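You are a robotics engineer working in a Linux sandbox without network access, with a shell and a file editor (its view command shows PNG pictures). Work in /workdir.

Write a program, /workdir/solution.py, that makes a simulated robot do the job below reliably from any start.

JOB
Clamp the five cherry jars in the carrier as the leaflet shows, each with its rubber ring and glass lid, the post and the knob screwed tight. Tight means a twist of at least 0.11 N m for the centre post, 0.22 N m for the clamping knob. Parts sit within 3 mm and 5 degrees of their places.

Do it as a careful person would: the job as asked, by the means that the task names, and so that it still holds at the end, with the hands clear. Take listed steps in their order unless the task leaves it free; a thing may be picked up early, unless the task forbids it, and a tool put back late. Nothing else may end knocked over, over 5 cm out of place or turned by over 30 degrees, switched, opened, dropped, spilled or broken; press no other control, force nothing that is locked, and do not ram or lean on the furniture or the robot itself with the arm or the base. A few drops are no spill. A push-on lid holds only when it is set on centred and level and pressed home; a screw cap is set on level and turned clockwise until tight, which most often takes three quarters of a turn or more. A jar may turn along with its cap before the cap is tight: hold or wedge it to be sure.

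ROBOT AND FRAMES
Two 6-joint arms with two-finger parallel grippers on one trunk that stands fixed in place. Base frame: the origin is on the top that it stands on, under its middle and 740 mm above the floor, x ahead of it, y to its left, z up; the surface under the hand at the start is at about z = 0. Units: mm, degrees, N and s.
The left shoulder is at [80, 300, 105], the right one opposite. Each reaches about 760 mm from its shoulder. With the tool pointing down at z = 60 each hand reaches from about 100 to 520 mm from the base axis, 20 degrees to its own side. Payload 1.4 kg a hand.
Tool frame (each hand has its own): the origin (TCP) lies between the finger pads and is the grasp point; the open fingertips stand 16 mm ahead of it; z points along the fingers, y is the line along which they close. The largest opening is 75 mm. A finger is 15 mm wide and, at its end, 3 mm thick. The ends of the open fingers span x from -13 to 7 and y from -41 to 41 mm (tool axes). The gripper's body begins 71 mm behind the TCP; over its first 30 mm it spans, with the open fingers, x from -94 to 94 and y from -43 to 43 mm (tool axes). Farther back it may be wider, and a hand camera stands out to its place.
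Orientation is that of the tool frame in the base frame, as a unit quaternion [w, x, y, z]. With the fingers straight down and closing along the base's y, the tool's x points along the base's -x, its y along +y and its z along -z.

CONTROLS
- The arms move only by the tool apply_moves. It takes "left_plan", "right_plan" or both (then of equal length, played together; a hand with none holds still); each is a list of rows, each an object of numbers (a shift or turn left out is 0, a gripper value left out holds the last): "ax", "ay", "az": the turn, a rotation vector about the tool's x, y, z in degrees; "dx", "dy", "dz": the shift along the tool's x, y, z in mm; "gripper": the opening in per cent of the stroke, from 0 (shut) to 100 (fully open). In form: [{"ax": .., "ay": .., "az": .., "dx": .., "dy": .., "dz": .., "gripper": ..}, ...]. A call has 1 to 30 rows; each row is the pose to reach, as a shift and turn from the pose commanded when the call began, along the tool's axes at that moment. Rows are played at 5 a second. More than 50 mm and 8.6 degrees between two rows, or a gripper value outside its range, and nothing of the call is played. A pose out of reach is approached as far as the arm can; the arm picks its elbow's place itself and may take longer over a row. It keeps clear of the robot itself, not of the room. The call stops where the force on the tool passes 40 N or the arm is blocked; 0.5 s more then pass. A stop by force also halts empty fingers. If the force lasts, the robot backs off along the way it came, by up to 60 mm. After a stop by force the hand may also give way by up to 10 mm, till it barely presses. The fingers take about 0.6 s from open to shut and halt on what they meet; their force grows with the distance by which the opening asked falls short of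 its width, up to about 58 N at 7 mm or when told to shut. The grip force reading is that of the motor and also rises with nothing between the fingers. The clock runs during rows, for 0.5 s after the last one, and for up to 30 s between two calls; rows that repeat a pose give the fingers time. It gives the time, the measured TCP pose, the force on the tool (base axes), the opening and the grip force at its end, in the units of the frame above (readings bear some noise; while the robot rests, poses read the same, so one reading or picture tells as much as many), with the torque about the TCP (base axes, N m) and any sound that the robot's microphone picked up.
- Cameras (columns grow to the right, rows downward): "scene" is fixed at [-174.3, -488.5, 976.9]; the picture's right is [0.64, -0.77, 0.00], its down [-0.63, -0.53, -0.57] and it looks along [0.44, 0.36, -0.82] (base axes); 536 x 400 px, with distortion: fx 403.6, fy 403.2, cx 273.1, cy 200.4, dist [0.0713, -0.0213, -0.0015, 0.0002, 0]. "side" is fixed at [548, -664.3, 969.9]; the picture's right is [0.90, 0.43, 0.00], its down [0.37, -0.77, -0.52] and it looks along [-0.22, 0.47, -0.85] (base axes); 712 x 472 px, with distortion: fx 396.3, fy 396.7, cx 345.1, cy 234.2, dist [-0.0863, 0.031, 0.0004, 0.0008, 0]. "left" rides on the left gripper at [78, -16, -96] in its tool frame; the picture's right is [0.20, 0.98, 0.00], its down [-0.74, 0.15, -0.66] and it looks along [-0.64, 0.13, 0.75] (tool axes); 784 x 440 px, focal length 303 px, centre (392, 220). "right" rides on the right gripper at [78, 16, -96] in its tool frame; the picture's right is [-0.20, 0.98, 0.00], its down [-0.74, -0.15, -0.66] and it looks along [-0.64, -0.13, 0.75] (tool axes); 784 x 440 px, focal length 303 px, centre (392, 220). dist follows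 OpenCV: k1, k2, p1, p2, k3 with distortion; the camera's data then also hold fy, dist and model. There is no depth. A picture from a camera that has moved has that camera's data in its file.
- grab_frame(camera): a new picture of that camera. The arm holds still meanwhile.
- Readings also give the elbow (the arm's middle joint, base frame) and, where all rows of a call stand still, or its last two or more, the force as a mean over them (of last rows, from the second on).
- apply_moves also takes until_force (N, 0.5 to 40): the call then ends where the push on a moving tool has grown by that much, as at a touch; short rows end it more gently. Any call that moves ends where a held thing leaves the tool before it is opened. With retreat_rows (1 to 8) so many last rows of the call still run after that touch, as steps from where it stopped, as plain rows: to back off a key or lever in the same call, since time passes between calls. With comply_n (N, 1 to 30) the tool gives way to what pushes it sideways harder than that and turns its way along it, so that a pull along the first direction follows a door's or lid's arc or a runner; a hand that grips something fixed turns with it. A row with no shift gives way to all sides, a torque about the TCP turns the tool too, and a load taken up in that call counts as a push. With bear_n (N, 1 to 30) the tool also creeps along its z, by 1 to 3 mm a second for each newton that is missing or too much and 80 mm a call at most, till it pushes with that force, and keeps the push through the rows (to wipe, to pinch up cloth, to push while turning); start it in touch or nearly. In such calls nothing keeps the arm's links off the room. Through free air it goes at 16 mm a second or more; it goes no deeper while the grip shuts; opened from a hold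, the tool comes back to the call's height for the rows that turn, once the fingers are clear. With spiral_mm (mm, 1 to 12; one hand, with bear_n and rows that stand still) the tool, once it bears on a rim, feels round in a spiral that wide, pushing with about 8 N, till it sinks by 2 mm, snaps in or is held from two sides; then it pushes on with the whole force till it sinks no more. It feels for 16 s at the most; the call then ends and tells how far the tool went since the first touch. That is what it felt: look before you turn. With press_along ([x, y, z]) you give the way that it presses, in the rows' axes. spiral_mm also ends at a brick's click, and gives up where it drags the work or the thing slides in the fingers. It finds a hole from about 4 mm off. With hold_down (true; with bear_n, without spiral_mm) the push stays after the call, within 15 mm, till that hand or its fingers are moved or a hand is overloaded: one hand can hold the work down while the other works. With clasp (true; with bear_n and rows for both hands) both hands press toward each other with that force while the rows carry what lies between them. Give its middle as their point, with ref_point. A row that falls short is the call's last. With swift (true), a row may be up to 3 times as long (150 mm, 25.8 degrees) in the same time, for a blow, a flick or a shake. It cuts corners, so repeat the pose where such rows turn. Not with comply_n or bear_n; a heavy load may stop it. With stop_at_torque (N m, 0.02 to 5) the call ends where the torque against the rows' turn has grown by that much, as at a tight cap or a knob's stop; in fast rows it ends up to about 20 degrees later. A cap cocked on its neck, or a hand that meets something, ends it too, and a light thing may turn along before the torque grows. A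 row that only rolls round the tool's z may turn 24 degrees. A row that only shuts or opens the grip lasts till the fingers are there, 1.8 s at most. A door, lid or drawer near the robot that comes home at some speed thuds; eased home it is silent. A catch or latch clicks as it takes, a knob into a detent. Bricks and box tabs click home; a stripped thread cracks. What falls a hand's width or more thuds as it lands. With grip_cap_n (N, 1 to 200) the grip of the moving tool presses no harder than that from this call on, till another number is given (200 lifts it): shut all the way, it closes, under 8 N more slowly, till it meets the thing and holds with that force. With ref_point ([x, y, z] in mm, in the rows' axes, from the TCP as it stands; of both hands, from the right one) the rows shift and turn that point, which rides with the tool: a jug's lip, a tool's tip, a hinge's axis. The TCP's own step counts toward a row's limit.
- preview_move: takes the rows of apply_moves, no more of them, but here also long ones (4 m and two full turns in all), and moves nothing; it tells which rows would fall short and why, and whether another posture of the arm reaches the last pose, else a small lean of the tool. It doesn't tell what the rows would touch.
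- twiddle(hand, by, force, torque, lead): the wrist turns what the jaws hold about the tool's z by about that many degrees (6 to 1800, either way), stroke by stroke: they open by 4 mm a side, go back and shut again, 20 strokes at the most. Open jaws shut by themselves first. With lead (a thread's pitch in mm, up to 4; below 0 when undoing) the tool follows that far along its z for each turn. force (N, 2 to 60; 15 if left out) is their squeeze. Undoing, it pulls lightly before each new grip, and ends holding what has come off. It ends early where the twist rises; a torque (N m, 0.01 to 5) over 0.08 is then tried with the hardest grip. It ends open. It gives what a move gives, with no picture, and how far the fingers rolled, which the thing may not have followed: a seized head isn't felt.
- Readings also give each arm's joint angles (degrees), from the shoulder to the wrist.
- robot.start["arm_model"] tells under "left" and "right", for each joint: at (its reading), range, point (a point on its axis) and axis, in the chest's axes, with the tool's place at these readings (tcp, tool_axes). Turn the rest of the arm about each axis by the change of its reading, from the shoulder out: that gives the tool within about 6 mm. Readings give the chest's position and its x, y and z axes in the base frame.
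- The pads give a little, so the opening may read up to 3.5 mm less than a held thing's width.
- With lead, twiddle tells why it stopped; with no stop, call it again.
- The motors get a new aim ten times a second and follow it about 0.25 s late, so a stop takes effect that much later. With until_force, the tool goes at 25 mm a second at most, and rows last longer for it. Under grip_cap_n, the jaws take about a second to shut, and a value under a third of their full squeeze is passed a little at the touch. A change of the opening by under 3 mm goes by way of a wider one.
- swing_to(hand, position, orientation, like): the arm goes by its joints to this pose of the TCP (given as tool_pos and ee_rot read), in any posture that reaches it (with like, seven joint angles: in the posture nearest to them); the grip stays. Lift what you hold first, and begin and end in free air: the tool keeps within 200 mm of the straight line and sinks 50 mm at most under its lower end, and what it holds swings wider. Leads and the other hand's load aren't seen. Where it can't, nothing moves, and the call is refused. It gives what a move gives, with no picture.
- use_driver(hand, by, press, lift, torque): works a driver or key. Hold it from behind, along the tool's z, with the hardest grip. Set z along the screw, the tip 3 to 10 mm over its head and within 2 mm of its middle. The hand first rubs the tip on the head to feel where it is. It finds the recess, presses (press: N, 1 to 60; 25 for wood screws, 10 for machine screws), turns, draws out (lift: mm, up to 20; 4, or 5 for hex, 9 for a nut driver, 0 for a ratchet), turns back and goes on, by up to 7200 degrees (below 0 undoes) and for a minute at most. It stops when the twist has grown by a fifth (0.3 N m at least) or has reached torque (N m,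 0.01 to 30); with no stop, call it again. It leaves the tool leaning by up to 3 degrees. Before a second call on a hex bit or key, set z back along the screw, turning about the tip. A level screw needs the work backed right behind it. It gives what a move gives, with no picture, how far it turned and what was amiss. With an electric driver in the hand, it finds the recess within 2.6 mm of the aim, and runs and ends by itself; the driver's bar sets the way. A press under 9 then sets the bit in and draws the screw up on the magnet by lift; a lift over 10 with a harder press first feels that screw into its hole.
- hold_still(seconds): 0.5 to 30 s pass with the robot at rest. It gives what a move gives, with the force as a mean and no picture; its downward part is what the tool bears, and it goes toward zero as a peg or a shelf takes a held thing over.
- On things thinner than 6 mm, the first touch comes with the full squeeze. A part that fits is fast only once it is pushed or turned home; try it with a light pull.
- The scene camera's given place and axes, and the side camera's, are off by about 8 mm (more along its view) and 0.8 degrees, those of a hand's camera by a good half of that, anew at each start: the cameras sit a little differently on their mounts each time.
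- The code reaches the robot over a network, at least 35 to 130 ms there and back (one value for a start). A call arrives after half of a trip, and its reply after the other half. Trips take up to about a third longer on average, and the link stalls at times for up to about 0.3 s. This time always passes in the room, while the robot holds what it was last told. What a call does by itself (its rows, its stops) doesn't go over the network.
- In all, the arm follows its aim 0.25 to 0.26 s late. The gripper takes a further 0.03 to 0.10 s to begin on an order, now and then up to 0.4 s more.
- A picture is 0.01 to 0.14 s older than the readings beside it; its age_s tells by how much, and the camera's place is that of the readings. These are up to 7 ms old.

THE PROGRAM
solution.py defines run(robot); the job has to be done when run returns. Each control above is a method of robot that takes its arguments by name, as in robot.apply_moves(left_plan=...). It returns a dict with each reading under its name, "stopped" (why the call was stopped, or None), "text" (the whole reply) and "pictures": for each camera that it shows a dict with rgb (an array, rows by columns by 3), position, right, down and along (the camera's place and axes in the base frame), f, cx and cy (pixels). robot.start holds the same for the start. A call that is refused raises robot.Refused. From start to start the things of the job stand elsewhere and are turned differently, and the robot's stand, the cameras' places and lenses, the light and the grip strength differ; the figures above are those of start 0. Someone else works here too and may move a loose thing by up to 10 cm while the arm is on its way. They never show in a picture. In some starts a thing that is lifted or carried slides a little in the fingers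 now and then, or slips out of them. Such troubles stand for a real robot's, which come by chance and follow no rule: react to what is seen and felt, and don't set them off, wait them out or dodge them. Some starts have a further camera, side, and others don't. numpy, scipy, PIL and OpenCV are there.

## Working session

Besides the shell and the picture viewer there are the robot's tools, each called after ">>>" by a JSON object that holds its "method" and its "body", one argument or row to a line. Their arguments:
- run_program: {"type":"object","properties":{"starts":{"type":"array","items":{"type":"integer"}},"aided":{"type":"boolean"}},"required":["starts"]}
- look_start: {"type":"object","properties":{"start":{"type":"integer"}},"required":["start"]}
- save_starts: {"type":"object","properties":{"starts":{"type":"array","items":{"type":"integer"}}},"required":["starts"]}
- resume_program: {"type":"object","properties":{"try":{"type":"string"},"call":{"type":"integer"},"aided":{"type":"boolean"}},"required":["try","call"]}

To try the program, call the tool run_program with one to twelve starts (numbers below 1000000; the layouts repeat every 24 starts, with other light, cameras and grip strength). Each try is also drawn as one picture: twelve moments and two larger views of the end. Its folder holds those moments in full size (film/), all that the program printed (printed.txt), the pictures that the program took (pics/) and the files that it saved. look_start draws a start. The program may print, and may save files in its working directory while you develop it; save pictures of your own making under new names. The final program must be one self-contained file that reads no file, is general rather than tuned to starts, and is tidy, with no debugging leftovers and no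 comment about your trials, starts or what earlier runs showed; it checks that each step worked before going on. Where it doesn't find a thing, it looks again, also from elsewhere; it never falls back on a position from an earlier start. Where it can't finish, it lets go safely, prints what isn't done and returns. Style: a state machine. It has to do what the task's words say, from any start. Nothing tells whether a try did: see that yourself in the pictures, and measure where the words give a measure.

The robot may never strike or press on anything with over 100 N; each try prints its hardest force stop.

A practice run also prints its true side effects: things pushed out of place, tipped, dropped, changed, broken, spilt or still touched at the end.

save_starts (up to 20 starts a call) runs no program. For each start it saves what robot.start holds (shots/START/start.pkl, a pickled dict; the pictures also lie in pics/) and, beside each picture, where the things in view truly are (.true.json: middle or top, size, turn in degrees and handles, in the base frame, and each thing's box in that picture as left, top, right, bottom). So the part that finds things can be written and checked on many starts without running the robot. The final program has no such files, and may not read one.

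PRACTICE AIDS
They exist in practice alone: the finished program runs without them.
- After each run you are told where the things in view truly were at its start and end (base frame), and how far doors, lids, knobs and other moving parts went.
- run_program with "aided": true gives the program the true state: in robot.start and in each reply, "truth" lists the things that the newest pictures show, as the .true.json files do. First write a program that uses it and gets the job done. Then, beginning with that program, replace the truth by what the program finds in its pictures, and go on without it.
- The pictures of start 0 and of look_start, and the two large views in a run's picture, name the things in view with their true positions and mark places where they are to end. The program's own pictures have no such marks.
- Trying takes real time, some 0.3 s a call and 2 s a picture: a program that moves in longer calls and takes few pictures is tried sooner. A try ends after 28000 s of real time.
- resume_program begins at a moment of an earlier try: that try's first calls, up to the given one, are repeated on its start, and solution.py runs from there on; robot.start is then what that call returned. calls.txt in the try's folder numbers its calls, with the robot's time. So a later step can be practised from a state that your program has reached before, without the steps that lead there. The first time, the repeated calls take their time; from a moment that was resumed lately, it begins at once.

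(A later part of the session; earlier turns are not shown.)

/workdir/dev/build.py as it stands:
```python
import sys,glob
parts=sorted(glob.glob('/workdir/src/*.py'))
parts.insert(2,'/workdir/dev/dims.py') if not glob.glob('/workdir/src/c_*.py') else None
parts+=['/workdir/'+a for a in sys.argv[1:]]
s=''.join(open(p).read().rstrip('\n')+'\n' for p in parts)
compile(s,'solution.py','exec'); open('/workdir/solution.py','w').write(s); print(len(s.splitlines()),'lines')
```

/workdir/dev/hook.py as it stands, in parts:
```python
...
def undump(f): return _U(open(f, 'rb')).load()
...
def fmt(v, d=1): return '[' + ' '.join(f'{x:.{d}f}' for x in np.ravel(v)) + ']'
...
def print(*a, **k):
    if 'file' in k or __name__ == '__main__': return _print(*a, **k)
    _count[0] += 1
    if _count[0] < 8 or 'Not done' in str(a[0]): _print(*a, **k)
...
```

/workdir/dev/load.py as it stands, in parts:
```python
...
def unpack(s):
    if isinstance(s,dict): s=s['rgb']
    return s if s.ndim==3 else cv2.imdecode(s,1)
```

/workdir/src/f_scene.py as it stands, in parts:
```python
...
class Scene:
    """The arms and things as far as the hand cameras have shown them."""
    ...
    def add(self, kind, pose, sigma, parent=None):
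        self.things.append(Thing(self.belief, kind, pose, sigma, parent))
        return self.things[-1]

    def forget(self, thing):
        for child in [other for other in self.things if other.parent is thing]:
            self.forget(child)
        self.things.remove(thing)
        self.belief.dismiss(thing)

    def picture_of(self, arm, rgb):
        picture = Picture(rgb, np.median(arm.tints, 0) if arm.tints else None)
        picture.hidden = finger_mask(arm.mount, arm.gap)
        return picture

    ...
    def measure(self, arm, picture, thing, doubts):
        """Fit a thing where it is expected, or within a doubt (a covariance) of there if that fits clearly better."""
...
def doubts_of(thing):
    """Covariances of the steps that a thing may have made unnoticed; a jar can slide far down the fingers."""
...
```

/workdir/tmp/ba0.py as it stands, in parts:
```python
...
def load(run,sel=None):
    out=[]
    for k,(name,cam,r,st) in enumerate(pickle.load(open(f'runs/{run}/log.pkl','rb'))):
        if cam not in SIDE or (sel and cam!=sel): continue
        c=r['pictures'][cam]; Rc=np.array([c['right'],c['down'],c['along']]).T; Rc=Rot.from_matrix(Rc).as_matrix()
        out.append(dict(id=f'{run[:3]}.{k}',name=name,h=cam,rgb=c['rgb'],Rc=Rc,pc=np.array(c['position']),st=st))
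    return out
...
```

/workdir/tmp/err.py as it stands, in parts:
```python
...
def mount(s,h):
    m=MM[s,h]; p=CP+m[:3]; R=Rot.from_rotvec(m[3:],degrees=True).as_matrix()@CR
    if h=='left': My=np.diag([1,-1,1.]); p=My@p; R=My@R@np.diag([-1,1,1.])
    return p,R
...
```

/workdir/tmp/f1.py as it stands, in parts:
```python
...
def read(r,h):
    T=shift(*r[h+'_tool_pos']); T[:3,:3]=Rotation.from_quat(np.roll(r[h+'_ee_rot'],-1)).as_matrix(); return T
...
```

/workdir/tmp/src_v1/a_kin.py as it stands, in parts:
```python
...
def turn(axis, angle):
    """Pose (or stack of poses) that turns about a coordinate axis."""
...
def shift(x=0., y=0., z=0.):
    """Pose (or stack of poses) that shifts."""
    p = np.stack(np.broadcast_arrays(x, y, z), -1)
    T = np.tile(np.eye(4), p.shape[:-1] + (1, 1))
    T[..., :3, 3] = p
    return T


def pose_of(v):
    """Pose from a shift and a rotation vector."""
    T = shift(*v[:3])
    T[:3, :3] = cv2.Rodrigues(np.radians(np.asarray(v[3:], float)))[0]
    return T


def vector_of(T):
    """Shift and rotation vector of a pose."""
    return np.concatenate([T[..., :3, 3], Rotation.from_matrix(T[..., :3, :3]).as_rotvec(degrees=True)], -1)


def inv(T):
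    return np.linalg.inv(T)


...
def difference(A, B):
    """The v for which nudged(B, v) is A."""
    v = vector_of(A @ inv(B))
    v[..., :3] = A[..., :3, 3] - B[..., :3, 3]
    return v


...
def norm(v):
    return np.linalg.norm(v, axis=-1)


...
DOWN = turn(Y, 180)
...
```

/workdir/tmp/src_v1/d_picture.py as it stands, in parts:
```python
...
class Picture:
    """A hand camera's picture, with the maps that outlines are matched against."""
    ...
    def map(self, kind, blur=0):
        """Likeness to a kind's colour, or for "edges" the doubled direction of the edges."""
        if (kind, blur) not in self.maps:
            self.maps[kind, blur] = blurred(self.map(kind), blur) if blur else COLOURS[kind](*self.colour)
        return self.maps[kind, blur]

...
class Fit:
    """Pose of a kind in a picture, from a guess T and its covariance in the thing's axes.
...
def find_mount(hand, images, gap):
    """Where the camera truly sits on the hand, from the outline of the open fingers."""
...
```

```bash
cd /workdir && cat > tmp/slide2.py <<'E'
exec(open('dev/load.py').read())
import re
from multiprocessing import Pool
def looks(kind):
    out=[]
    for tr in sorted(glob.glob('runs/03[123]_*/trace.txt')):
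        cur=None
        for l in open(tr):
            m=re.match(r'\d+ (GRASP|CARRY|SEAT|RECOVER) (\w+)',l)
            if m: cur=m[2]
            m=re.match(r'\s+(\d+) LOOK.*inhand',l)
            if m and cur==kind: out.append(tr[:-9]+f'look{int(m[1]):04d}.pkl')
    return out
def one(f):
    res=[]
    for n in (1,2):
        sc,h,s,tag=undump(f)[:4]; arm=sc.arms[h]; pic=sc.picture_of(arm,unpack(s)); t=arm.held
        if t is None: return None
        before=t.local.copy(); t.seen=t.strayed=False
        sc.measure(arm,pic,t,doubts_of(t)[:n]); res.append((t.seen,t.strayed,difference(t.local,before)))
    return f,res
if __name__=='__main__':
    # start 310, from its pictures alone
    d='runs/034_start310/pics/'; rd=lambda p:cv2.imread(p)[...,::-1].copy()
    sv=[p for p in sorted(glob.glob(d+'*left.png')) if 0<int(p[-12:-9])<41]
    sc=Scene(); arm=sc.arms['left']; ims=[rd(p) for p in sv]; arm.mount=find_mount('left',ims,75); arm.tints=[Picture(i).tint for i in ims]
    pic=sc.picture_of(arm,rd(d+'228_left.png'))
    L=inv(shift(z=52)@DOWN); best=None
    for pitch in (-10,0,8,16):
        T=inv(arm.mount)@inv(shift(z=52)@DOWN@turn(Y,pitch))
        for seed in range(4):
            f=Fit(pic,'jar',T,np.diag(np.square([3,3,4,2,3,0])),seed=seed)
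            if best is None or f.score>best[0]: best=f.score,arm.mount@T@pose_of(f.step),pitch
    print('before grip',best[0],best[2]); arm.gap=55
    for n in (1,2):
        t=sc.add('jar',best[1].copy(),[1,.4,.8,.7,1.5,0],arm); arm.held=t; t.credit=2
        for k in (231,233,235,238,241):
            t.seen=t.strayed=False; sc.measure(arm,sc.picture_of(arm,rd(d+f'{k}_left.png')),t,doubts_of(t)[:n]); print(n,k,t.seen,t.strayed,fmt(vector_of(inv(best[1])@t.local)))
        sc.forget(t)
    fs=looks('jar'); fs=[f for i,f in enumerate(fs) if i%3==1 or f.endswith(('233/look0151.pkl','209/look0278.pkl'))]
    with Pool(2) as p: R=[r for r in p.map(one,fs,4) if r]
    print(len(R))
    for f,(a,b) in R:
        if norm(a[2]-b[2])>.7: print(f[5:],a[:2],fmt(a[2]),'|',b[:2],fmt(b[2]))
E
timeout 560 python tmp/slide2.py
```

```text
before grip 1.1283159763427215 0
1 231 True True [12.8 1.0 -4.1 1.5 -13.9 0.0]
1 233 True False [12.9 1.0 -4.1 1.5 -13.9 0.0]
1 235 False False [12.9 1.0 -4.1 1.5 -13.9 0.0]
1 238 True False [12.9 1.1 -4.1 1.6 -13.9 0.0]
1 241 False False [12.9 1.1 -4.1 1.6 -13.9 0.0]
2 231 True True [0.6 -0.3 -19.4 0.4 0.4 -0.0]
2 233 True False [0.6 -0.3 -19.3 0.3 0.3 -0.0]
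2 235 True False [0.6 -0.3 -19.3 0.3 0.3 -0.0]
2 238 True False [0.6 -0.4 -19.3 0.3 0.3 -0.0]
2 241 True True [4.9 -0.7 -19.0 -0.1 -3.6 0.0]
365
031_start209/look0278.pkl (True, np.True_) [12.4 -0.2 9.4 -0.0 -1.5 -0.1] | (True, np.True_) [7.6 0.9 14.3 -0.4 -3.0 0.2]
033_start233/look0151.pkl (True, np.True_) [-9.5 0.7 2.0 -1.0 -11.1 -0.0] | (True, np.True_) [-3.4 -0.1 28.3 0.1 0.1 -0.0]
033_start233/look0155.pkl (False, False) [0.0 0.0 0.0 0.0 -0.0 0.0] | (True, np.True_) [-7.5 -1.6 24.7 1.9 -1.1 0.4]
033_start233/look0166.pkl (False, False) [0.0 0.0 0.0 0.0 -0.0 0.0] | (True, np.True_) [-4.8 0.4 21.1 -0.1 0.9 -0.0]
033_start233/look0171.pkl (False, False) [0.0 0.0 0.0 0.0 -0.0 0.0] | (True, np.True_) [-5.0 0.7 19.0 0.1 0.3 0.0]
033_start233/look0181.pkl (False, False) [0.0 0.0 0.0 0.0 -0.0 0.0] | (True, np.True_) [-7.1 1.6 21.1 -1.1 -0.8 -0.2]
033_start233/look0189.pkl (False, False) [0.0 0.0 0.0 0.0 -0.0 0.0] | (True, np.True_) [-5.6 1.1 20.0 -0.7 0.2 -0.2]
033_start233/look0199.pkl (False, False) [0.0 0.0 0.0 0.0 -0.0 0.0] | (True, np.True_) [-5.5 0.6 19.2 -0.2 0.0 -0.0]
```

```bash
cd /workdir && python dev/build.py && awk 'length>120' solution.py | wc -l && diff tmp/final_v1.py solution.py; python -c "
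import importlib.util,sys
s=importlib.util.spec_from_file_location('sol','/workdir/solution.py'); m=importlib.util.module_from_spec(s); s.loader.exec_module(m); print(m.run)"; python -m pyflakes solution.py 2>&1 | head; cp solution.py tmp/final_v2.py; md5sum solution.py
```

```text
2422 lines
0
972,973c972,973
<     def measure(self, arm, picture, thing, doubt=None):
<         """Fit a thing where it is expected, or within doubt (a covariance) of there if that fits clearly better."""
---
>     def measure(self, arm, picture, thing, doubts):
>         """Fit a thing where it is expected, or within a doubt (a covariance) of there if that fits clearly better."""
976,979c976,979
<         if doubt is not None and fit.in_view:
<             rivals = [self.fit(arm.camera, picture, thing.kind, thing.pose, covariance + doubt, thing, seed)
<                       for seed in range(8)]
<             rival = max(rivals, key=lambda rival: rival.score * rival.good)
---
>         if doubts and fit.in_view:
>             rivals = [(self.fit(arm.camera, picture, thing.kind, thing.pose, covariance + doubt, thing, seed), doubt)
>                       for doubt, seed in product(doubts, range(8))]
>             rival, doubt = max(rivals, key=lambda pair: pair[0].score * pair[0].good)
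986c986
<             thing.credit = min(thing.credit, 2 if doubt is None else 0) - 200 / max(norm(fit.outline.T[:3, 3]), 200)
---
>             thing.credit = min(thing.credit, 0 if doubts else 2) - 200 / max(norm(fit.outline.T[:3, 3]), 200)
995c995
<                 self.measure(arm, picture, thing, doubt_of(thing) if thing in wanted else None)
---
>                 self.measure(arm, picture, thing, doubts_of(thing) if thing in wanted else [])
1096,1097c1096,1097
< def doubt_of(thing):
<     """Covariance of a step that a thing may have made unnoticed."""
---
> def doubts_of(thing):
>     """Covariances of the steps that a thing may have made unnoticed; a jar can slide far down the fingers."""
1102c1102,1103
<         return pads @ np.diag(np.square(sigma)) @ pads.T + np.diag([0, 0, 3. ** 2, 0, 0, 0])
---
>         slight = pads @ np.diag(np.square(sigma)) @ pads.T + np.diag([0, 0, 3. ** 2, 0, 0, 0])
>         return [slight, np.diag(np.square([1, 1, 12, 1.5, 1.5, 0]))] if kind == "jar" else [slight]
1104c1105
<         return thing.noise([4, 4, 3, 7, 7, 7])
---
>         return [thing.noise([4, 4, 3, 7, 7, 7])]
1106,1107c1107,1108
<         return thing.noise(np.add(flat(7, yaw), [0, 0, 2, 3, 3, 0] if kind == "ring" else 0))
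<     return thing.noise([0, 0, 1, 0, 0, yaw] if thing.placed else [2.5, 2.5, 3, 6, 6, yaw])
---
>         return [thing.noise(np.add(flat(7, yaw), [0, 0, 2, 3, 3, 0] if kind == "ring" else 0))]
>     return [thing.noise([0, 0, 1, 0, 0, yaw] if thing.placed else [2.5, 2.5, 3, 6, 6, yaw])]
<function run at 0x7fd8de580720>
python3.13: No module named pyflakes
1ba8f6fef57268fa20609988fd5d4784  solution.py
```

>>> {"method": "run_program", "body": {
  "starts": [312,313,314,315,316,317,318,319,320,321,322,323],
  "aided": false
}}

```text
start 312: the program ran to its end; ended at 1687 s after 817 calls; force stops 0; side effects: none; picture: runs/035_start312/film.png
truly, at the start (base frame, mm): jar carrier middle [302.0, -48.0, 11.0], turned -80.0 degrees; cherry jar middle [366.0, 282.0, 38.0], turned 0.0 degrees; rubber ring middle [513.0, 394.0, 18.0], turned 176.0 degrees; glass lid middle [184.0, -499.0, 7.0], turned 73.0 degrees; cherry jar middle [248.0, 194.0, 38.0], turned 130.0 degrees; rubber ring middle [507.0, 314.0, 18.0], turned 176.0 degrees; glass lid middle [162.0, -372.0, 7.0], turned -24.0 degrees; cherry jar middle [692.0, 243.0, 38.0], turned -174.0 degrees; rubber ring middle [501.0, 234.0, 18.0], turned 176.0 degrees; glass lid middle [648.0, -426.0, 7.0], turned 36.0 degrees; cherry jar middle [180.0, 327.0, 38.0], turned -131.0 degrees; rubber ring middle [496.0, 154.0, 18.0], turned 176.0 degrees; glass lid middle [150.0, -226.0, 7.0], turned 71.0 degrees; cherry jar middle [196.0, 428.0, 38.0], turned 43.0 degrees; rubber ring middle [490.0, 75.0, 18.0], turned 176.0 degrees; glass lid middle [275.0, -353.0, 7.0], turned -73.0 degrees
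truly, at the end (base frame, mm): jar carrier middle [302.0, -48.0, 11.0], turned -80.0 degrees; cherry jar middle [257.0, -96.0, 45.0], turned 89.0 degrees; rubber ring middle [240.0, -17.0, 75.0], turned 154.0 degrees; glass lid middle [257.0, -95.0, 83.0], turned 111.0 degrees; cherry jar middle [367.0, -39.0, 46.0], turned -155.0 degrees; rubber ring middle [254.0, -100.0, 75.0], turned -135.0 degrees; glass lid middle [367.0, -39.0, 83.0], turned -15.0 degrees; cherry jar middle [244.0, -19.0, 46.0], turned 166.0 degrees; rubber ring middle [372.0, -38.0, 75.0], turned 10.0 degrees; glass lid middle [330.0, -107.0, 83.0], turned 74.0 degrees; cherry jar middle [311.0, 16.0, 46.0], turned -137.0 degrees; rubber ring middle [312.0, 20.0, 75.0], turned 82.0 degrees; glass lid middle [244.0, -19.0, 83.0], turned -143.0 degrees; cherry jar middle [331.0, -107.0, 45.0], turned -126.0 degrees; rubber ring middle [334.0, -111.0, 75.0], turned -62.0 degrees; glass lid middle [311.0, 16.0, 83.0], turned -20.0 degrees
Trouble in the step 'carry': there is no clear way
Trouble in the step 'carry': there is no clear way
Trouble in the step 'grasp': the fingers missed the ring

start 313: the program ran to its end; ended at 1715 s after 895 calls; force stops 0; side effects: none; picture: runs/035_start313/film.png
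truly, at the start (base frame, mm): jar carrier middle [242.0, 159.0, 11.0], turned -173.0 degrees; cherry jar middle [434.0, 137.0, 38.0], turned -24.0 degrees; rubber ring middle [441.0, 554.0, 18.0], turned -178.0 degrees; glass lid middle [185.0, -259.0, 7.0], turned -24.0 degrees; cherry jar middle [238.0, 385.0, 38.0], turned -111.0 degrees; rubber ring middle [443.0, 474.0, 18.0], turned -178.0 degrees; glass lid middle [292.0, -133.0, 7.0], turned -115.0 degrees; cherry jar middle [481.0, 652.0, 38.0], turned -170.0 degrees; rubber ring middle [446.0, 394.0, 18.0], turned -178.0 degrees; glass lid middle [294.0, -243.0, 7.0], turned 37.0 degrees; cherry jar middle [326.0, 568.0, 38.0], turned 26.0 degrees; rubber ring middle [448.0, 314.0, 18.0], turned -178.0 degrees; glass lid middle [293.0, -32.0, 7.0], turned -5.0 degrees; cherry jar middle [131.0, 442.0, 38.0], turned -169.0 degrees; rubber ring middle [450.0, 234.0, 18.0], turned -178.0 degrees; glass lid middle [194.0, -111.0, 7.0], turned 76.0 degrees
truly, at the end (base frame, mm): jar carrier middle [245.0, 156.0, 11.0], turned -175.0 degrees; cherry jar middle [185.0, 131.0, 45.0], turned -87.0 degrees; rubber ring middle [314.0, 141.0, 75.0], turned -13.0 degrees; glass lid middle [251.0, 90.0, 83.0], turned -54.0 degrees; cherry jar middle [201.0, 206.0, 46.0], turned -9.0 degrees; rubber ring middle [252.0, 85.0, 75.0], turned -84.0 degrees; glass lid middle [278.0, 213.0, 83.0], turned -114.0 degrees; cherry jar middle [251.0, 90.0, 45.0], turned -79.0 degrees; rubber ring middle [180.0, 129.0, 75.0], turned -157.0 degrees; glass lid middle [310.0, 143.0, 83.0], turned 60.0 degrees; cherry jar middle [279.0, 212.0, 46.0], turned -63.0 degrees; rubber ring middle [282.0, 217.0, 75.0], turned 60.0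 degrees; glass lid middle [185.0, 131.0, 83.0], turned -32.0 degrees; cherry jar middle [309.0, 143.0, 46.0], turned -137.0 degrees; rubber ring middle [199.0, 209.0, 75.0], turned 131.0 degrees; glass lid middle [201.0, 205.0, 83.0], turned 44.0 degrees
Trouble in the step 'seat': the post does not go on
Trouble in the step 'seat': the post does not go on
Trouble in the step 'grasp': stopped in row 5 (left hand): the held thing left the tool; the commanded pose is now the measured one

start 314: the program ran to its end; ended at 1489 s after 777 calls; force stops 0; side effects: none; picture: runs/035_start314/film.png
truly, at the start (base frame, mm): jar carrier middle [255.0, -142.0, 11.0], turned 4.0 degrees; cherry jar middle [241.0, 24.0, 38.0], turned 158.0 degrees; rubber ring middle [515.0, 271.0, 18.0], turned 178.0 degrees; glass lid middle [270.0, -543.0, 7.0], turned -158.0 degrees; cherry jar middle [126.0, 104.0, 38.0], turned -123.0 degrees; rubber ring middle [512.0, 191.0, 18.0], turned 178.0 degrees; glass lid middle [585.0, -582.0, 7.0], turned 32.0 degrees; cherry jar middle [218.0, 310.0, 38.0], turned 74.0 degrees; rubber ring middle [509.0, 112.0, 18.0], turned 178.0 degrees; glass lid middle [125.0, -463.0, 7.0], turned -110.0 degrees; cherry jar middle [369.0, 30.0, 38.0], turned 166.0 degrees; rubber ring middle [506.0, 32.0, 18.0], turned 178.0 degrees; glass lid middle [428.0, -159.0, 7.0], turned 75.0 degrees; cherry jar middle [254.0, 167.0, 38.0], turned 67.0 degrees; rubber ring middle [503.0, -48.0, 18.0], turned 178.0 degrees; glass lid middle [262.0, -347.0, 7.0], turned 91.0 degrees
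truly, at the end (base frame, mm): jar carrier middle [255.0, -142.0, 11.0], turned 3.0 degrees; cherry jar middle [317.0, -118.0, 46.0], turned 121.0 degrees; rubber ring middle [321.0, -117.0, 75.0], turned 22.0 degrees; glass lid middle [221.0, -197.0, 83.0], turned -57.0 degrees; cherry jar middle [221.0, -196.0, 45.0], turned -166.0 degrees; rubber ring middle [187.0, -126.0, 75.0], turned 165.0 degrees; glass lid middle [297.0, -191.0, 83.0], turned 104.0 degrees; cherry jar middle [192.0, -126.0, 45.0], turned 174.0 degrees; rubber ring middle [301.0, -195.0, 75.0], turned -50.0 degrees; glass lid middle [250.0, -76.0, 83.0], turned -16.0 degrees; cherry jar middle [297.0, -192.0, 46.0], turned 72.0 degrees; rubber ring middle [250.0, -72.0, 75.0], turned 93.0 degrees; glass lid middle [316.0, -119.0, 83.0], turned 147.0 degrees; cherry jar middle [250.0, -76.0, 46.0], turned 88.0 degrees; rubber ring middle [218.0, -201.0, 75.0], turned -123.0 degrees; glass lid middle [192.0, -126.0, 83.0], turned -89.0 degrees
Trouble in the step 'grasp': the lid is not where it was

start 315: the program ran to its end; ended at 1522 s after 743 calls; force stops 0; side effects: none; picture: runs/035_start315/film.png
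truly, at the start (base frame, mm): jar carrier middle [200.0, -98.0, 11.0], turned 96.0 degrees; cherry jar middle [182.0, 85.0, 38.0], turned 93.0 degrees; rubber ring middle [423.0, 326.0, 18.0], turned 176.0 degrees; glass lid middle [317.0, -538.0, 7.0], turned -46.0 degrees; cherry jar middle [284.0, 166.0, 38.0], turned 177.0 degrees; rubber ring middle [418.0, 246.0, 18.0], turned 176.0 degrees; glass lid middle [572.0, -601.0, 7.0], turned -96.0 degrees; cherry jar middle [283.0, 79.0, 38.0], turned -80.0 degrees; rubber ring middle [413.0, 166.0, 18.0], turned 176.0 degrees; glass lid middle [286.0, -433.0, 7.0], turned -105.0 degrees; cherry jar middle [83.0, 135.0, 38.0], turned 37.0 degrees; rubber ring middle [407.0, 86.0, 18.0], turned 176.0 degrees; glass lid middle [329.0, -295.0, 7.0], turned -54.0 degrees; cherry jar middle [282.0, 353.0, 38.0], turned -113.0 degrees; rubber ring middle [402.0, 6.0, 18.0], turned 176.0 degrees; glass lid middle [371.0, -163.0, 7.0], turned -109.0 degrees
truly, at the end (base frame, mm): jar carrier middle [200.0, -99.0, 11.0], turned 96.0 degrees; cherry jar middle [185.0, -162.0, 45.0], turned -132.0 degrees; rubber ring middle [253.0, -53.0, 75.0], turned 40.0 degrees; glass lid middle [174.0, -38.0, 83.0], turned 24.0 degrees; cherry jar middle [134.0, -104.0, 45.0], turned -70.0 degrees; rubber ring middle [130.0, -104.0, 75.0], turned -175.0 degrees; glass lid middle [258.0, -131.0, 83.0], turned 4.0 degrees; cherry jar middle [258.0, -131.0, 46.0], turned -60.0 degrees; rubber ring middle [172.0, -35.0, 75.0], turned 113.0 degrees; glass lid middle [134.0, -105.0, 83.0], turned 8.0 degrees; cherry jar middle [173.0, -38.0, 46.0], turned 35.0 degrees; rubber ring middle [263.0, -133.0, 75.0], turned -30.0 degrees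; glass lid middle [184.0, -162.0, 83.0], turned -84.0 degrees; cherry jar middle [250.0, -55.0, 46.0], turned -123.0 degrees; rubber ring middle [185.0, -167.0, 75.0], turned -103.0 degrees; glass lid middle [250.0, -56.0, 83.0], turned -17.0 degrees
Trouble in the step 'grasp': the lid is not where it was

start 316: the program ran to its end; ended at 1451 s after 773 calls; force stops 0; side effects: none; picture: runs/035_start316/film.png
truly, at the start (base frame, mm): jar carrier middle [325.0, 0.0, 11.0], turned -90.0 degrees; cherry jar middle [263.0, 218.0, 38.0], turned -119.0 degrees; rubber ring middle [475.0, 405.0, 18.0], turned -180.0 degrees; glass lid middle [117.0, 29.0, 7.0], turned 58.0 degrees; cherry jar middle [185.0, 449.0, 38.0], turned -11.0 degrees; rubber ring middle [475.0, 325.0, 18.0], turned -180.0 degrees; glass lid middle [219.0, -182.0, 7.0], turned -136.0 degrees; cherry jar middle [302.0, 527.0, 38.0], turned -165.0 degrees; rubber ring middle [475.0, 245.0, 18.0], turned -180.0 degrees; glass lid middle [323.0, -362.0, 7.0], turned 61.0 degrees; cherry jar middle [154.0, -62.0, 38.0], turned 79.0 degrees; rubber ring middle [475.0, 165.0, 18.0], turned -180.0 degrees; glass lid middle [216.0, -471.0, 7.0], turned 70.0 degrees; cherry jar middle [365.0, 231.0, 38.0], turned 7.0 degrees; rubber ring middle [475.0, 85.0, 18.0], turned -180.0 degrees; glass lid middle [367.0, -243.0, 7.0], turned -35.0 degrees
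truly, at the end (base frame, mm): jar carrier middle [325.0, 0.0, 11.0], turned -90.0 degrees; cherry jar middle [271.0, 39.0, 45.0], turned -141.0 degrees; rubber ring middle [348.0, 67.0, 75.0], turned 73.0 degrees; glass lid middle [346.0, 63.0, 83.0], turned -179.0 degrees; cherry jar middle [346.0, 63.0, 46.0], turned -11.0 degrees; rubber ring middle [397.0, -2.0, 75.0], turned 0.0 degrees; glass lid middle [272.0, -41.0, 83.0], turned 39.0 degrees; cherry jar middle [392.0, -1.0, 46.0], turned 94.0 degrees; rubber ring middle [268.0, 42.0, 75.0], turned 143.0 degrees; glass lid middle [392.0, -1.0, 83.0], turned 105.0 degrees; cherry jar middle [347.0, -63.0, 46.0], turned 43.0 degrees; rubber ring middle [349.0, -67.0, 75.0], turned -71.0 degrees; glass lid middle [346.0, -62.0, 83.0], turned -24.0 degrees; cherry jar middle [272.0, -40.0, 45.0], turned -14.0 degrees; rubber ring middle [268.0, -44.0, 75.0], turned -144.0 degrees; glass lid middle [271.0, 40.0, 83.0], turned -135.0 degrees

start 317: the program ran to its end; ended at 1526 s after 756 calls; force stops 0; side effects: none; picture: runs/035_start317/film.png
truly, at the start (base frame, mm): jar carrier middle [321.0, -56.0, 11.0], turned -90.0 degrees; cherry jar middle [27.0, 147.0, 38.0], turned -101.0 degrees; rubber ring middle [463.0, 269.0, 18.0], turned -173.0 degrees; glass lid middle [259.0, -547.0, 7.0], turned 46.0 degrees; cherry jar middle [300.0, 261.0, 38.0], turned -177.0 degrees; rubber ring middle [473.0, 190.0, 18.0], turned -173.0 degrees; glass lid middle [239.0, -294.0, 7.0], turned 79.0 degrees; cherry jar middle [205.0, 320.0, 38.0], turned 179.0 degrees; rubber ring middle [483.0, 110.0, 18.0], turned -173.0 degrees; glass lid middle [247.0, -211.0, 7.0], turned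 176.0 degrees; cherry jar middle [334.0, 116.0, 38.0], turned -145.0 degrees; rubber ring middle [492.0, 31.0, 18.0], turned -173.0 degrees; glass lid middle [217.0, -382.0, 7.0], turned 124.0 degrees; cherry jar middle [112.0, 57.0, 38.0], turned -63.0 degrees; rubber ring middle [502.0, -49.0, 18.0], turned -173.0 degrees; glass lid middle [332.0, -350.0, 7.0], turned -51.0 degrees
truly, at the end (base frame, mm): jar carrier middle [321.0, -56.0, 11.0], turned -90.0 degrees; cherry jar middle [269.0, -18.0, 46.0], turned 81.0 degrees; rubber ring middle [343.0, -124.0, 75.0], turned -72.0 degrees; glass lid middle [340.0, 6.0, 83.0], turned 176.0 degrees; cherry jar middle [268.0, -95.0, 45.0], turned 17.0 degrees; rubber ring middle [264.0, -98.0, 75.0], turned -144.0 degrees; glass lid middle [268.0, -17.0, 83.0], turned -58.0 degrees; cherry jar middle [340.0, 6.0, 46.0], turned -137.0 degrees; rubber ring middle [264.0, -15.0, 75.0], turned 143.0 degrees; glass lid middle [342.0, -119.0, 83.0], turned 155.0 degrees; cherry jar middle [341.0, -119.0, 45.0], turned -29.0 degrees; rubber ring middle [342.0, 10.0, 75.0], turned 72.0 degrees; glass lid middle [267.0, -94.0, 83.0], turned -121.0 degrees; cherry jar middle [387.0, -57.0, 46.0], turned -91.0 degrees; rubber ring middle [391.0, -57.0, 75.0], turned 1.0 degrees; glass lid middle [386.0, -57.0, 83.0], turned -50.0 degrees

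start 318: the program ran to its end; ended at 1724 s after 851 calls; force stops 0; side effects: none; picture: runs/035_start318/film.png
truly, at the start (base frame, mm): jar carrier middle [256.0, 272.0, 11.0], turned 2.0 degrees; cherry jar middle [107.0, 650.0, 38.0], turned -138.0 degrees; rubber ring middle [475.0, 655.0, 18.0], turned -180.0 degrees; glass lid middle [120.0, -76.0, 7.0], turned -31.0 degrees; cherry jar middle [154.0, 433.0, 38.0], turned -113.0 degrees; rubber ring middle [475.0, 575.0, 18.0], turned -180.0 degrees; glass lid middle [330.0, -124.0, 7.0], turned -175.0 degrees; cherry jar middle [308.0, 442.0, 38.0], turned -53.0 degrees; rubber ring middle [475.0, 495.0, 18.0], turned -180.0 degrees; glass lid middle [191.0, -189.0, 7.0], turned 44.0 degrees; cherry jar middle [570.0, 583.0, 38.0], turned -117.0 degrees; rubber ring middle [475.0, 415.0, 18.0], turned -180.0 degrees; glass lid middle [158.0, 96.0, 7.0], turned 134.0 degrees; cherry jar middle [397.0, 565.0, 38.0], turned 85.0 degrees; rubber ring middle [475.0, 335.0, 18.0], turned -180.0 degrees; glass lid middle [332.0, -35.0, 7.0], turned -74.0 degrees
truly, at the end (base frame, mm): jar carrier middle [256.0, 272.0, 11.0], turned 2.0 degrees; cherry jar middle [191.0, 290.0, 45.0], turned -32.0 degrees; rubber ring middle [322.0, 296.0, 75.0], turned 21.0 degrees; glass lid middle [219.0, 218.0, 83.0], turned -163.0 degrees; cherry jar middle [295.0, 220.0, 46.0], turned -151.0 degrees; rubber ring middle [299.0, 216.0, 75.0], turned -52.0 degrees; glass lid middle [316.0, 295.0, 83.0], turned -105.0 degrees; cherry jar middle [219.0, 218.0, 45.0], turned -48.0 degrees; rubber ring middle [254.0, 341.0, 75.0], turned 93.0 degrees; glass lid middle [295.0, 220.0,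 83.0], turned 71.0 degrees; cherry jar middle [317.0, 295.0, 46.0], turned 83.0 degrees; rubber ring middle [216.0, 214.0, 75.0], turned -126.0 degrees; glass lid middle [192.0, 290.0, 83.0], turned -163.0 degrees; cherry jar middle [253.0, 337.0, 46.0], turned 19.0 degrees; rubber ring middle [188.0, 291.0, 75.0], turned 164.0 degrees; glass lid middle [253.0, 337.0, 83.0], turned -40.0 degrees

start 319: the program ran to its end; ended at 1492 s after 770 calls; force stops 0; side effects: none; picture: runs/035_start319/film.png
truly, at the start (base frame, mm): jar carrier middle [306.0, 21.0, 11.0], turned -85.0 degrees; cherry jar middle [169.0, 213.0, 38.0], turned 100.0 degrees; rubber ring middle [475.0, 405.0, 18.0], turned -180.0 degrees; glass lid middle [125.0, -37.0, 7.0], turned -52.0 degrees; cherry jar middle [676.0, 318.0, 38.0], turned -21.0 degrees; rubber ring middle [475.0, 325.0, 18.0], turned -180.0 degrees; glass lid middle [319.0, -443.0, 7.0], turned 160.0 degrees; cherry jar middle [277.0, 510.0, 38.0], turned -162.0 degrees; rubber ring middle [475.0, 245.0, 18.0], turned -180.0 degrees; glass lid middle [247.0, -277.0, 7.0], turned 15.0 degrees; cherry jar middle [587.0, 359.0, 38.0], turned 179.0 degrees; rubber ring middle [475.0, 165.0, 18.0], turned -180.0 degrees; glass lid middle [474.0, -131.0, 7.0], turned 108.0 degrees; cherry jar middle [288.0, 327.0, 38.0], turned -34.0 degrees; rubber ring middle [475.0, 85.0, 18.0], turned -180.0 degrees; glass lid middle [394.0, -334.0, 7.0], turned -83.0 degrees
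truly, at the end (base frame, mm): jar carrier middle [306.0, 21.0, 11.0], turned -85.0 degrees; cherry jar middle [332.0, -41.0, 46.0], turned 19.0 degrees; rubber ring middle [335.0, -46.0, 75.0], turned -67.0 degrees; glass lid middle [370.0, 27.0, 83.0], turned 26.0 degrees; cherry jar middle [257.0, -22.0, 46.0], turned 178.0 degrees; rubber ring middle [322.0, 89.0, 75.0], turned 77.0 degrees; glass lid middle [320.0, 84.0, 83.0], turned -87.0 degrees; cherry jar middle [320.0, 84.0, 45.0], turned 123.0 degrees; rubber ring middle [247.0, 57.0, 75.0], turned 149.0 degrees; glass lid middle [252.0, 55.0, 83.0], turned -81.0 degrees; cherry jar middle [251.0, 55.0, 45.0], turned 167.0 degrees; rubber ring middle [375.0, 26.0, 75.0], turned 3.0 degrees; glass lid middle [331.0, -41.0, 83.0], turned 128.0 degrees; cherry jar middle [371.0, 26.0, 46.0], turned -36.0 degrees; rubber ring middle [253.0, -26.0, 75.0], turned -140.0 degrees; glass lid middle [256.0, -22.0, 83.0], turned 9.0 degrees

start 320: the program ran to its end; ended at 1540 s after 763 calls; force stops 0; side effects: none; picture: runs/035_start320/film.png
truly, at the start (base frame, mm): jar carrier middle [325.0, 150.0, 11.0], turned -90.0 degrees; cherry jar middle [218.0, 325.0, 38.0], turned 9.0 degrees; rubber ring middle [502.0, 555.0, 18.0], turned 176.0 degrees; glass lid middle [333.0, -41.0, 7.0], turned 14.0 degrees; cherry jar middle [362.0, 688.0, 38.0], turned -85.0 degrees; rubber ring middle [496.0, 475.0, 18.0], turned 176.0 degrees; glass lid middle [117.0, -128.0, 7.0], turned -131.0 degrees; cherry jar middle [289.0, 476.0, 38.0], turned 15.0 degrees; rubber ring middle [490.0, 395.0, 18.0], turned 176.0 degrees; glass lid middle [170.0, -254.0, 7.0], turned 100.0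 degrees; cherry jar middle [316.0, 369.0, 38.0], turned 154.0 degrees; rubber ring middle [484.0, 315.0, 18.0], turned 176.0 degrees; glass lid middle [149.0, 30.0, 7.0], turned 161.0 degrees; cherry jar middle [616.0, 467.0, 38.0], turned -72.0 degrees; rubber ring middle [478.0, 236.0, 18.0], turned 176.0 degrees; glass lid middle [350.0, -240.0, 7.0], turned 48.0 degrees
truly, at the end (base frame, mm): jar carrier middle [325.0, 150.0, 11.0], turned -90.0 degrees; cherry jar middle [346.0, 212.0, 46.0], turned 37.0 degrees; rubber ring middle [348.0, 82.0, 75.0], turned -72.0 degrees; glass lid middle [390.0, 149.0, 83.0], turned 64.0 degrees; cherry jar middle [346.0, 88.0, 46.0], turned -143.0 degrees; rubber ring middle [395.0, 149.0, 75.0], turned 0.0 degrees; glass lid middle [347.0, 88.0, 83.0], turned 107.0 degrees; cherry jar middle [271.0, 189.0, 45.0], turned -34.0 degrees; rubber ring middle [348.0, 217.0, 75.0], turned 74.0 degrees; glass lid middle [347.0, 213.0, 83.0], turned -131.0 degrees; cherry jar middle [390.0, 150.0, 46.0], turned 148.0 degrees; rubber ring middle [268.0, 109.0, 75.0], turned -143.0 degrees; glass lid middle [272.0, 189.0, 83.0], turned -63.0 degrees; cherry jar middle [272.0, 112.0, 45.0], turned 93.0 degrees; rubber ring middle [267.0, 191.0, 75.0], turned 145.0 degrees; glass lid middle [273.0, 112.0, 83.0], turned 40.0 degrees

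start 321: the program ran to its end; ended at 1539 s after 779 calls; force stops 0; side effects: none; picture: runs/035_start321/film.png
truly, at the start (base frame, mm): jar carrier middle [325.0, 50.0, 11.0], turned -90.0 degrees; cherry jar middle [126.0, 168.0, 38.0], turned -33.0 degrees; rubber ring middle [467.0, 485.0, 18.0], turned -175.0 degrees; glass lid middle [288.0, -297.0, 7.0], turned 110.0 degrees; cherry jar middle [145.0, 6.0, 38.0], turned -73.0 degrees; rubber ring middle [474.0, 406.0, 18.0], turned -175.0 degrees; glass lid middle [240.0, -129.0, 7.0], turned -31.0 degrees; cherry jar middle [299.0, 470.0, 38.0], turned 126.0 degrees; rubber ring middle [480.0, 326.0, 18.0], turned -175.0 degrees; glass lid middle [255.0, -416.0, 7.0], turned -123.0 degrees; cherry jar middle [239.0, 221.0, 38.0], turned 130.0 degrees; rubber ring middle [487.0, 246.0, 18.0], turned -175.0 degrees; glass lid middle [363.0, -190.0, 7.0], turned -112.0 degrees; cherry jar middle [385.0, 255.0, 38.0], turned -19.0 degrees; rubber ring middle [493.0, 166.0, 18.0], turned -175.0 degrees; glass lid middle [530.0, -406.0, 7.0], turned 82.0 degrees
truly, at the end (base frame, mm): jar carrier middle [325.0, 50.0, 11.0], turned -90.0 degrees; cherry jar middle [273.0, 12.0, 45.0], turned -141.0 degrees; rubber ring middle [269.0, 9.0, 75.0], turned -145.0 degrees; glass lid middle [346.0, 111.0, 83.0], turned 117.0 degrees; cherry jar middle [392.0, 49.0, 46.0], turned -51.0 degrees; rubber ring middle [268.0, 92.0, 75.0], turned 144.0 degrees; glass lid middle [345.0, -13.0, 83.0], turned -45.0 degrees; cherry jar middle [271.0, 90.0, 46.0], turned -169.0 degrees; rubber ring middle [348.0, 116.0, 75.0], turned 72.0 degrees; glass lid middle [391.0, 49.0, 83.0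], turned 15.0 degrees; cherry jar middle [345.0, 112.0, 46.0], turned -172.0 degrees; rubber ring middle [347.0, -17.0, 75.0], turned -73.0 degrees; glass lid middle [271.0, 90.0, 83.0], turned 147.0 degrees; cherry jar middle [346.0, -12.0, 45.0], turned -106.0 degrees; rubber ring middle [397.0, 49.0, 75.0], turned 0.0 degrees; glass lid middle [274.0, 12.0, 83.0], turned 162.0 degrees
Trouble in the step 'grasp': the fingers missed the ring

start 322: the program ran to its end; ended at 1512 s after 755 calls; force stops 0; side effects: none; picture: runs/035_start322/film.png
truly, at the start (base frame, mm): jar carrier middle [325.0, -150.0, 11.0], turned -90.0 degrees; cherry jar middle [166.0, -85.0, 38.0], turned 92.0 degrees; rubber ring middle [520.0, 251.0, 18.0], turned 174.0 degrees; glass lid middle [153.0, -189.0, 7.0], turned 145.0 degrees; cherry jar middle [125.0, 167.0, 38.0], turned 42.0 degrees; rubber ring middle [511.0, 171.0, 18.0], turned 174.0 degrees; glass lid middle [149.0, -411.0, 7.0], turned -137.0 degrees; cherry jar middle [292.0, 347.0, 38.0], turned -152.0 degrees; rubber ring middle [503.0, 92.0, 18.0], turned 174.0 degrees; glass lid middle [363.0, -348.0, 7.0], turned 109.0 degrees; cherry jar middle [148.0, 15.0, 38.0], turned 169.0 degrees; rubber ring middle [494.0, 12.0, 18.0], turned 174.0 degrees; glass lid middle [262.0, -605.0, 7.0], turned 160.0 degrees; cherry jar middle [255.0, 206.0, 38.0], turned -61.0 degrees; rubber ring middle [486.0, -67.0, 18.0], turned 174.0 degrees; glass lid middle [348.0, -441.0, 7.0], turned -155.0 degrees
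truly, at the end (base frame, mm): jar carrier middle [325.0, -150.0, 11.0], turned -90.0 degrees; cherry jar middle [271.0, -187.0, 45.0], turned 49.0 degrees; rubber ring middle [269.0, -109.0, 75.0], turned 144.0 degrees; glass lid middle [346.0, -212.0, 83.0], turned 65.0 degrees; cherry jar middle [273.0, -111.0, 46.0], turned -102.0 degrees; rubber ring middle [396.0, -150.0, 75.0], turned 0.0 degrees; glass lid middle [391.0, -151.0, 83.0], turned -144.0 degrees; cherry jar middle [345.0, -212.0, 45.0], turned 86.0 degrees; rubber ring middle [347.0, -83.0, 75.0], turned 71.0 degrees; glass lid middle [344.0, -86.0, 83.0], turned -157.0 degrees; cherry jar middle [391.0, -150.0, 46.0], turned 148.0 degrees; rubber ring middle [347.0, -216.0, 75.0], turned -74.0 degrees; glass lid middle [273.0, -111.0, 83.0], turned -99.0 degrees; cherry jar middle [345.0, -87.0, 46.0], turned -90.0 degrees; rubber ring middle [267.0, -191.0, 75.0], turned -143.0 degrees; glass lid middle [271.0, -187.0, 83.0], turned -5.0 degrees

start 323: the program ran to its end; ended at 1472 s after 745 calls; force stops 0; side effects: none; picture: runs/035_start323/film.png
truly, at the start (base frame, mm): jar carrier middle [267.0, 32.0, 11.0], turned -88.0 degrees; cherry jar middle [160.0, -133.0, 38.0], turned -61.0 degrees; rubber ring middle [428.0, 394.0, 18.0], turned 179.0 degrees; glass lid middle [273.0, -152.0, 7.0], turned 53.0 degrees; cherry jar middle [87.0, 163.0, 38.0], turned -38.0 degrees; rubber ring middle [427.0, 314.0, 18.0], turned 179.0 degrees; glass lid middle [366.0, -230.0, 7.0], turned 16.0 degrees; cherry jar middle [305.0, 303.0, 38.0], turned -46.0 degrees; rubber ring middle [426.0, 234.0, 18.0], turned 179.0 degrees; glass lid middle [370.0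, -494.0, 7.0], turned -178.0 degrees; cherry jar middle [337.0, 498.0, 38.0], turned -64.0 degrees; rubber ring middle [425.0, 154.0, 18.0], turned 179.0 degrees; glass lid middle [182.0, -466.0, 7.0], turned -130.0 degrees; cherry jar middle [211.0, 239.0, 38.0], turned -150.0 degrees; rubber ring middle [423.0, 74.0, 18.0], turned 179.0 degrees; glass lid middle [44.0, -159.0, 7.0], turned -147.0 degrees
truly, at the end (base frame, mm): jar carrier middle [267.0, 32.0, 11.0], turned -88.0 degrees; cherry jar middle [286.0, 96.0, 46.0], turned -2.0 degrees; rubber ring middle [209.0, 72.0, 75.0], turned 146.0 degrees; glass lid middle [213.0, 70.0, 83.0], turned -90.0 degrees; cherry jar middle [215.0, -8.0, 45.0], turned -131.0 degrees; rubber ring middle [292.0, -36.0, 75.0], turned -71.0 degrees; glass lid middle [332.0, 34.0, 83.0], turned 39.0 degrees; cherry jar middle [332.0, 33.0, 46.0], turned -37.0 degrees; rubber ring middle [288.0, 100.0, 75.0], turned 74.0 degrees; glass lid middle [286.0, 97.0, 83.0], turned -61.0 degrees; cherry jar middle [290.0, -31.0, 46.0], turned 175.0 degrees; rubber ring middle [211.0, -11.0, 75.0], turned -144.0 degrees; glass lid middle [290.0, -30.0, 83.0], turned 45.0 degrees; cherry jar middle [212.0, 70.0, 45.0], turned 32.0 degrees; rubber ring middle [337.0, 32.0, 75.0], turned 1.0 degrees; glass lid middle [216.0, -7.0, 83.0], turned -45.0 degrees
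```

```bash
cd /workdir && timeout 500 python tmp/endfit.py 035 '{"312":[302,-48,-80],"313":[245,156,-175],"314":[255,-142,3],"315":[200,-99,96],"316":[325,0,-90],"317":[321,-56,-90],"318":[256,272,2],"319":[306,21,-85],"320":[325,150,-90],"321":[325,50,-90],"322":[325,-150,-90],"323":[267,32,-88]}'; cat runs/035_*/printed.txt | cut -c1-110 | sort | uniq -c; cmp solution.py runs/035_start323/solution.py && echo same
```

```text
312 star-vs-lids [-0.9 -0.2  3.1  1.5] (0.66,0.75) knob dz -0.6 (0.82) | star-vs-lids [-0.2 -0.6  3.6  0.1] (0.67,0.74) knob dz -0.9 (0.68)
313 star-vs-lids [-1.6 -1.1  2.8 -0.7] (0.72,0.74) knob dz 0.4 (0.69) | star-vs-lids [-1.3 -0.4  2.5 -0.3] (0.73,0.71) knob dz -0.9 (0.76)
314 star-vs-lids [-1.1 -0.   2.9 -0.6] (0.69,0.82) knob dz -0.7 (0.70) | star-vs-lids [ 0.1 -0.4  2.4  0.2] (0.66,0.79) knob dz -0.7 (0.74)
315 star-vs-lids [ 1.5  0.5  2.2 -0.4] (0.73,0.78) knob dz 0.2 (0.84) | star-vs-lids [ 0.6  0.4  2.4 -1. ] (0.73,0.83) knob dz -0.7 (0.75)
316 star-vs-lids [-1.3  0.8  2.2  0.2] (0.66,0.77) knob dz -0.6 (0.70) | star-vs-lids [-0.4 -0.6  1.5  0. ] (0.58,0.77) knob dz -0.7 (0.75)
317 star-vs-lids [ 0.2 -0.   3.8 -0.5] (0.64,0.81) knob dz -0.5 (0.71) | star-vs-lids [ 0.2 -0.1  2.5 -0. ] (0.70,0.74) knob dz -0.8 (0.74)
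318 star-vs-lids [ 0.  -0.5  3.4  0.9] (0.72,0.86) knob dz -1.2 (0.82) | star-vs-lids [-0.1 -1.8  2.5  0.5] (0.70,0.80) knob dz -1.2 (0.77)
319 star-vs-lids [0.7 0.4 1.7 0.3] (0.64,0.80) knob dz -0.4 (0.76) | star-vs-lids [0.9 0.3 1.5 0.1] (0.66,0.77) knob dz -0.3 (0.75)
320 star-vs-lids [-0.6  1.   2.2  0.3] (0.67,0.83) knob dz -1.1 (0.84) | star-vs-lids [ 0.9  0.3  2.3 -0.2] (0.73,0.81) knob dz -1.8 (0.82)
321 star-vs-lids [-1.5  1.7  4.2  0.2] (0.69,0.76) knob dz -1.0 (0.77) | star-vs-lids [-0.6  0.8  2.9  0.6] (0.75,0.80) knob dz -1.4 (0.76)
322 star-vs-lids [-1.7 -0.5  2.1 -0.1] (0.70,0.76) knob dz 0.0 (0.84) | star-vs-lids [-0.8  0.7  2.   0.5] (0.70,0.74) knob dz -0.9 (0.80)
323 star-vs-lids [-1.7 -0.9  1.4 -0.6] (0.67,0.73) knob dz 0.3 (0.73) | star-vs-lids [-0.5 -0.3  0.1 -0.4] (0.65,0.83) knob dz 0.3 (0.75)
      2 Trouble in the step 'carry': there is no clear way
      1 Trouble in the step 'grasp': stopped in row 5 (left hand): the held thing left the tool; the commanded pose is
      2 Trouble in the step 'grasp': the fingers missed the ring
      2 Trouble in the step 'grasp': the lid is not where it was
      2 Trouble in the step 'seat': the post does not go on
same
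```

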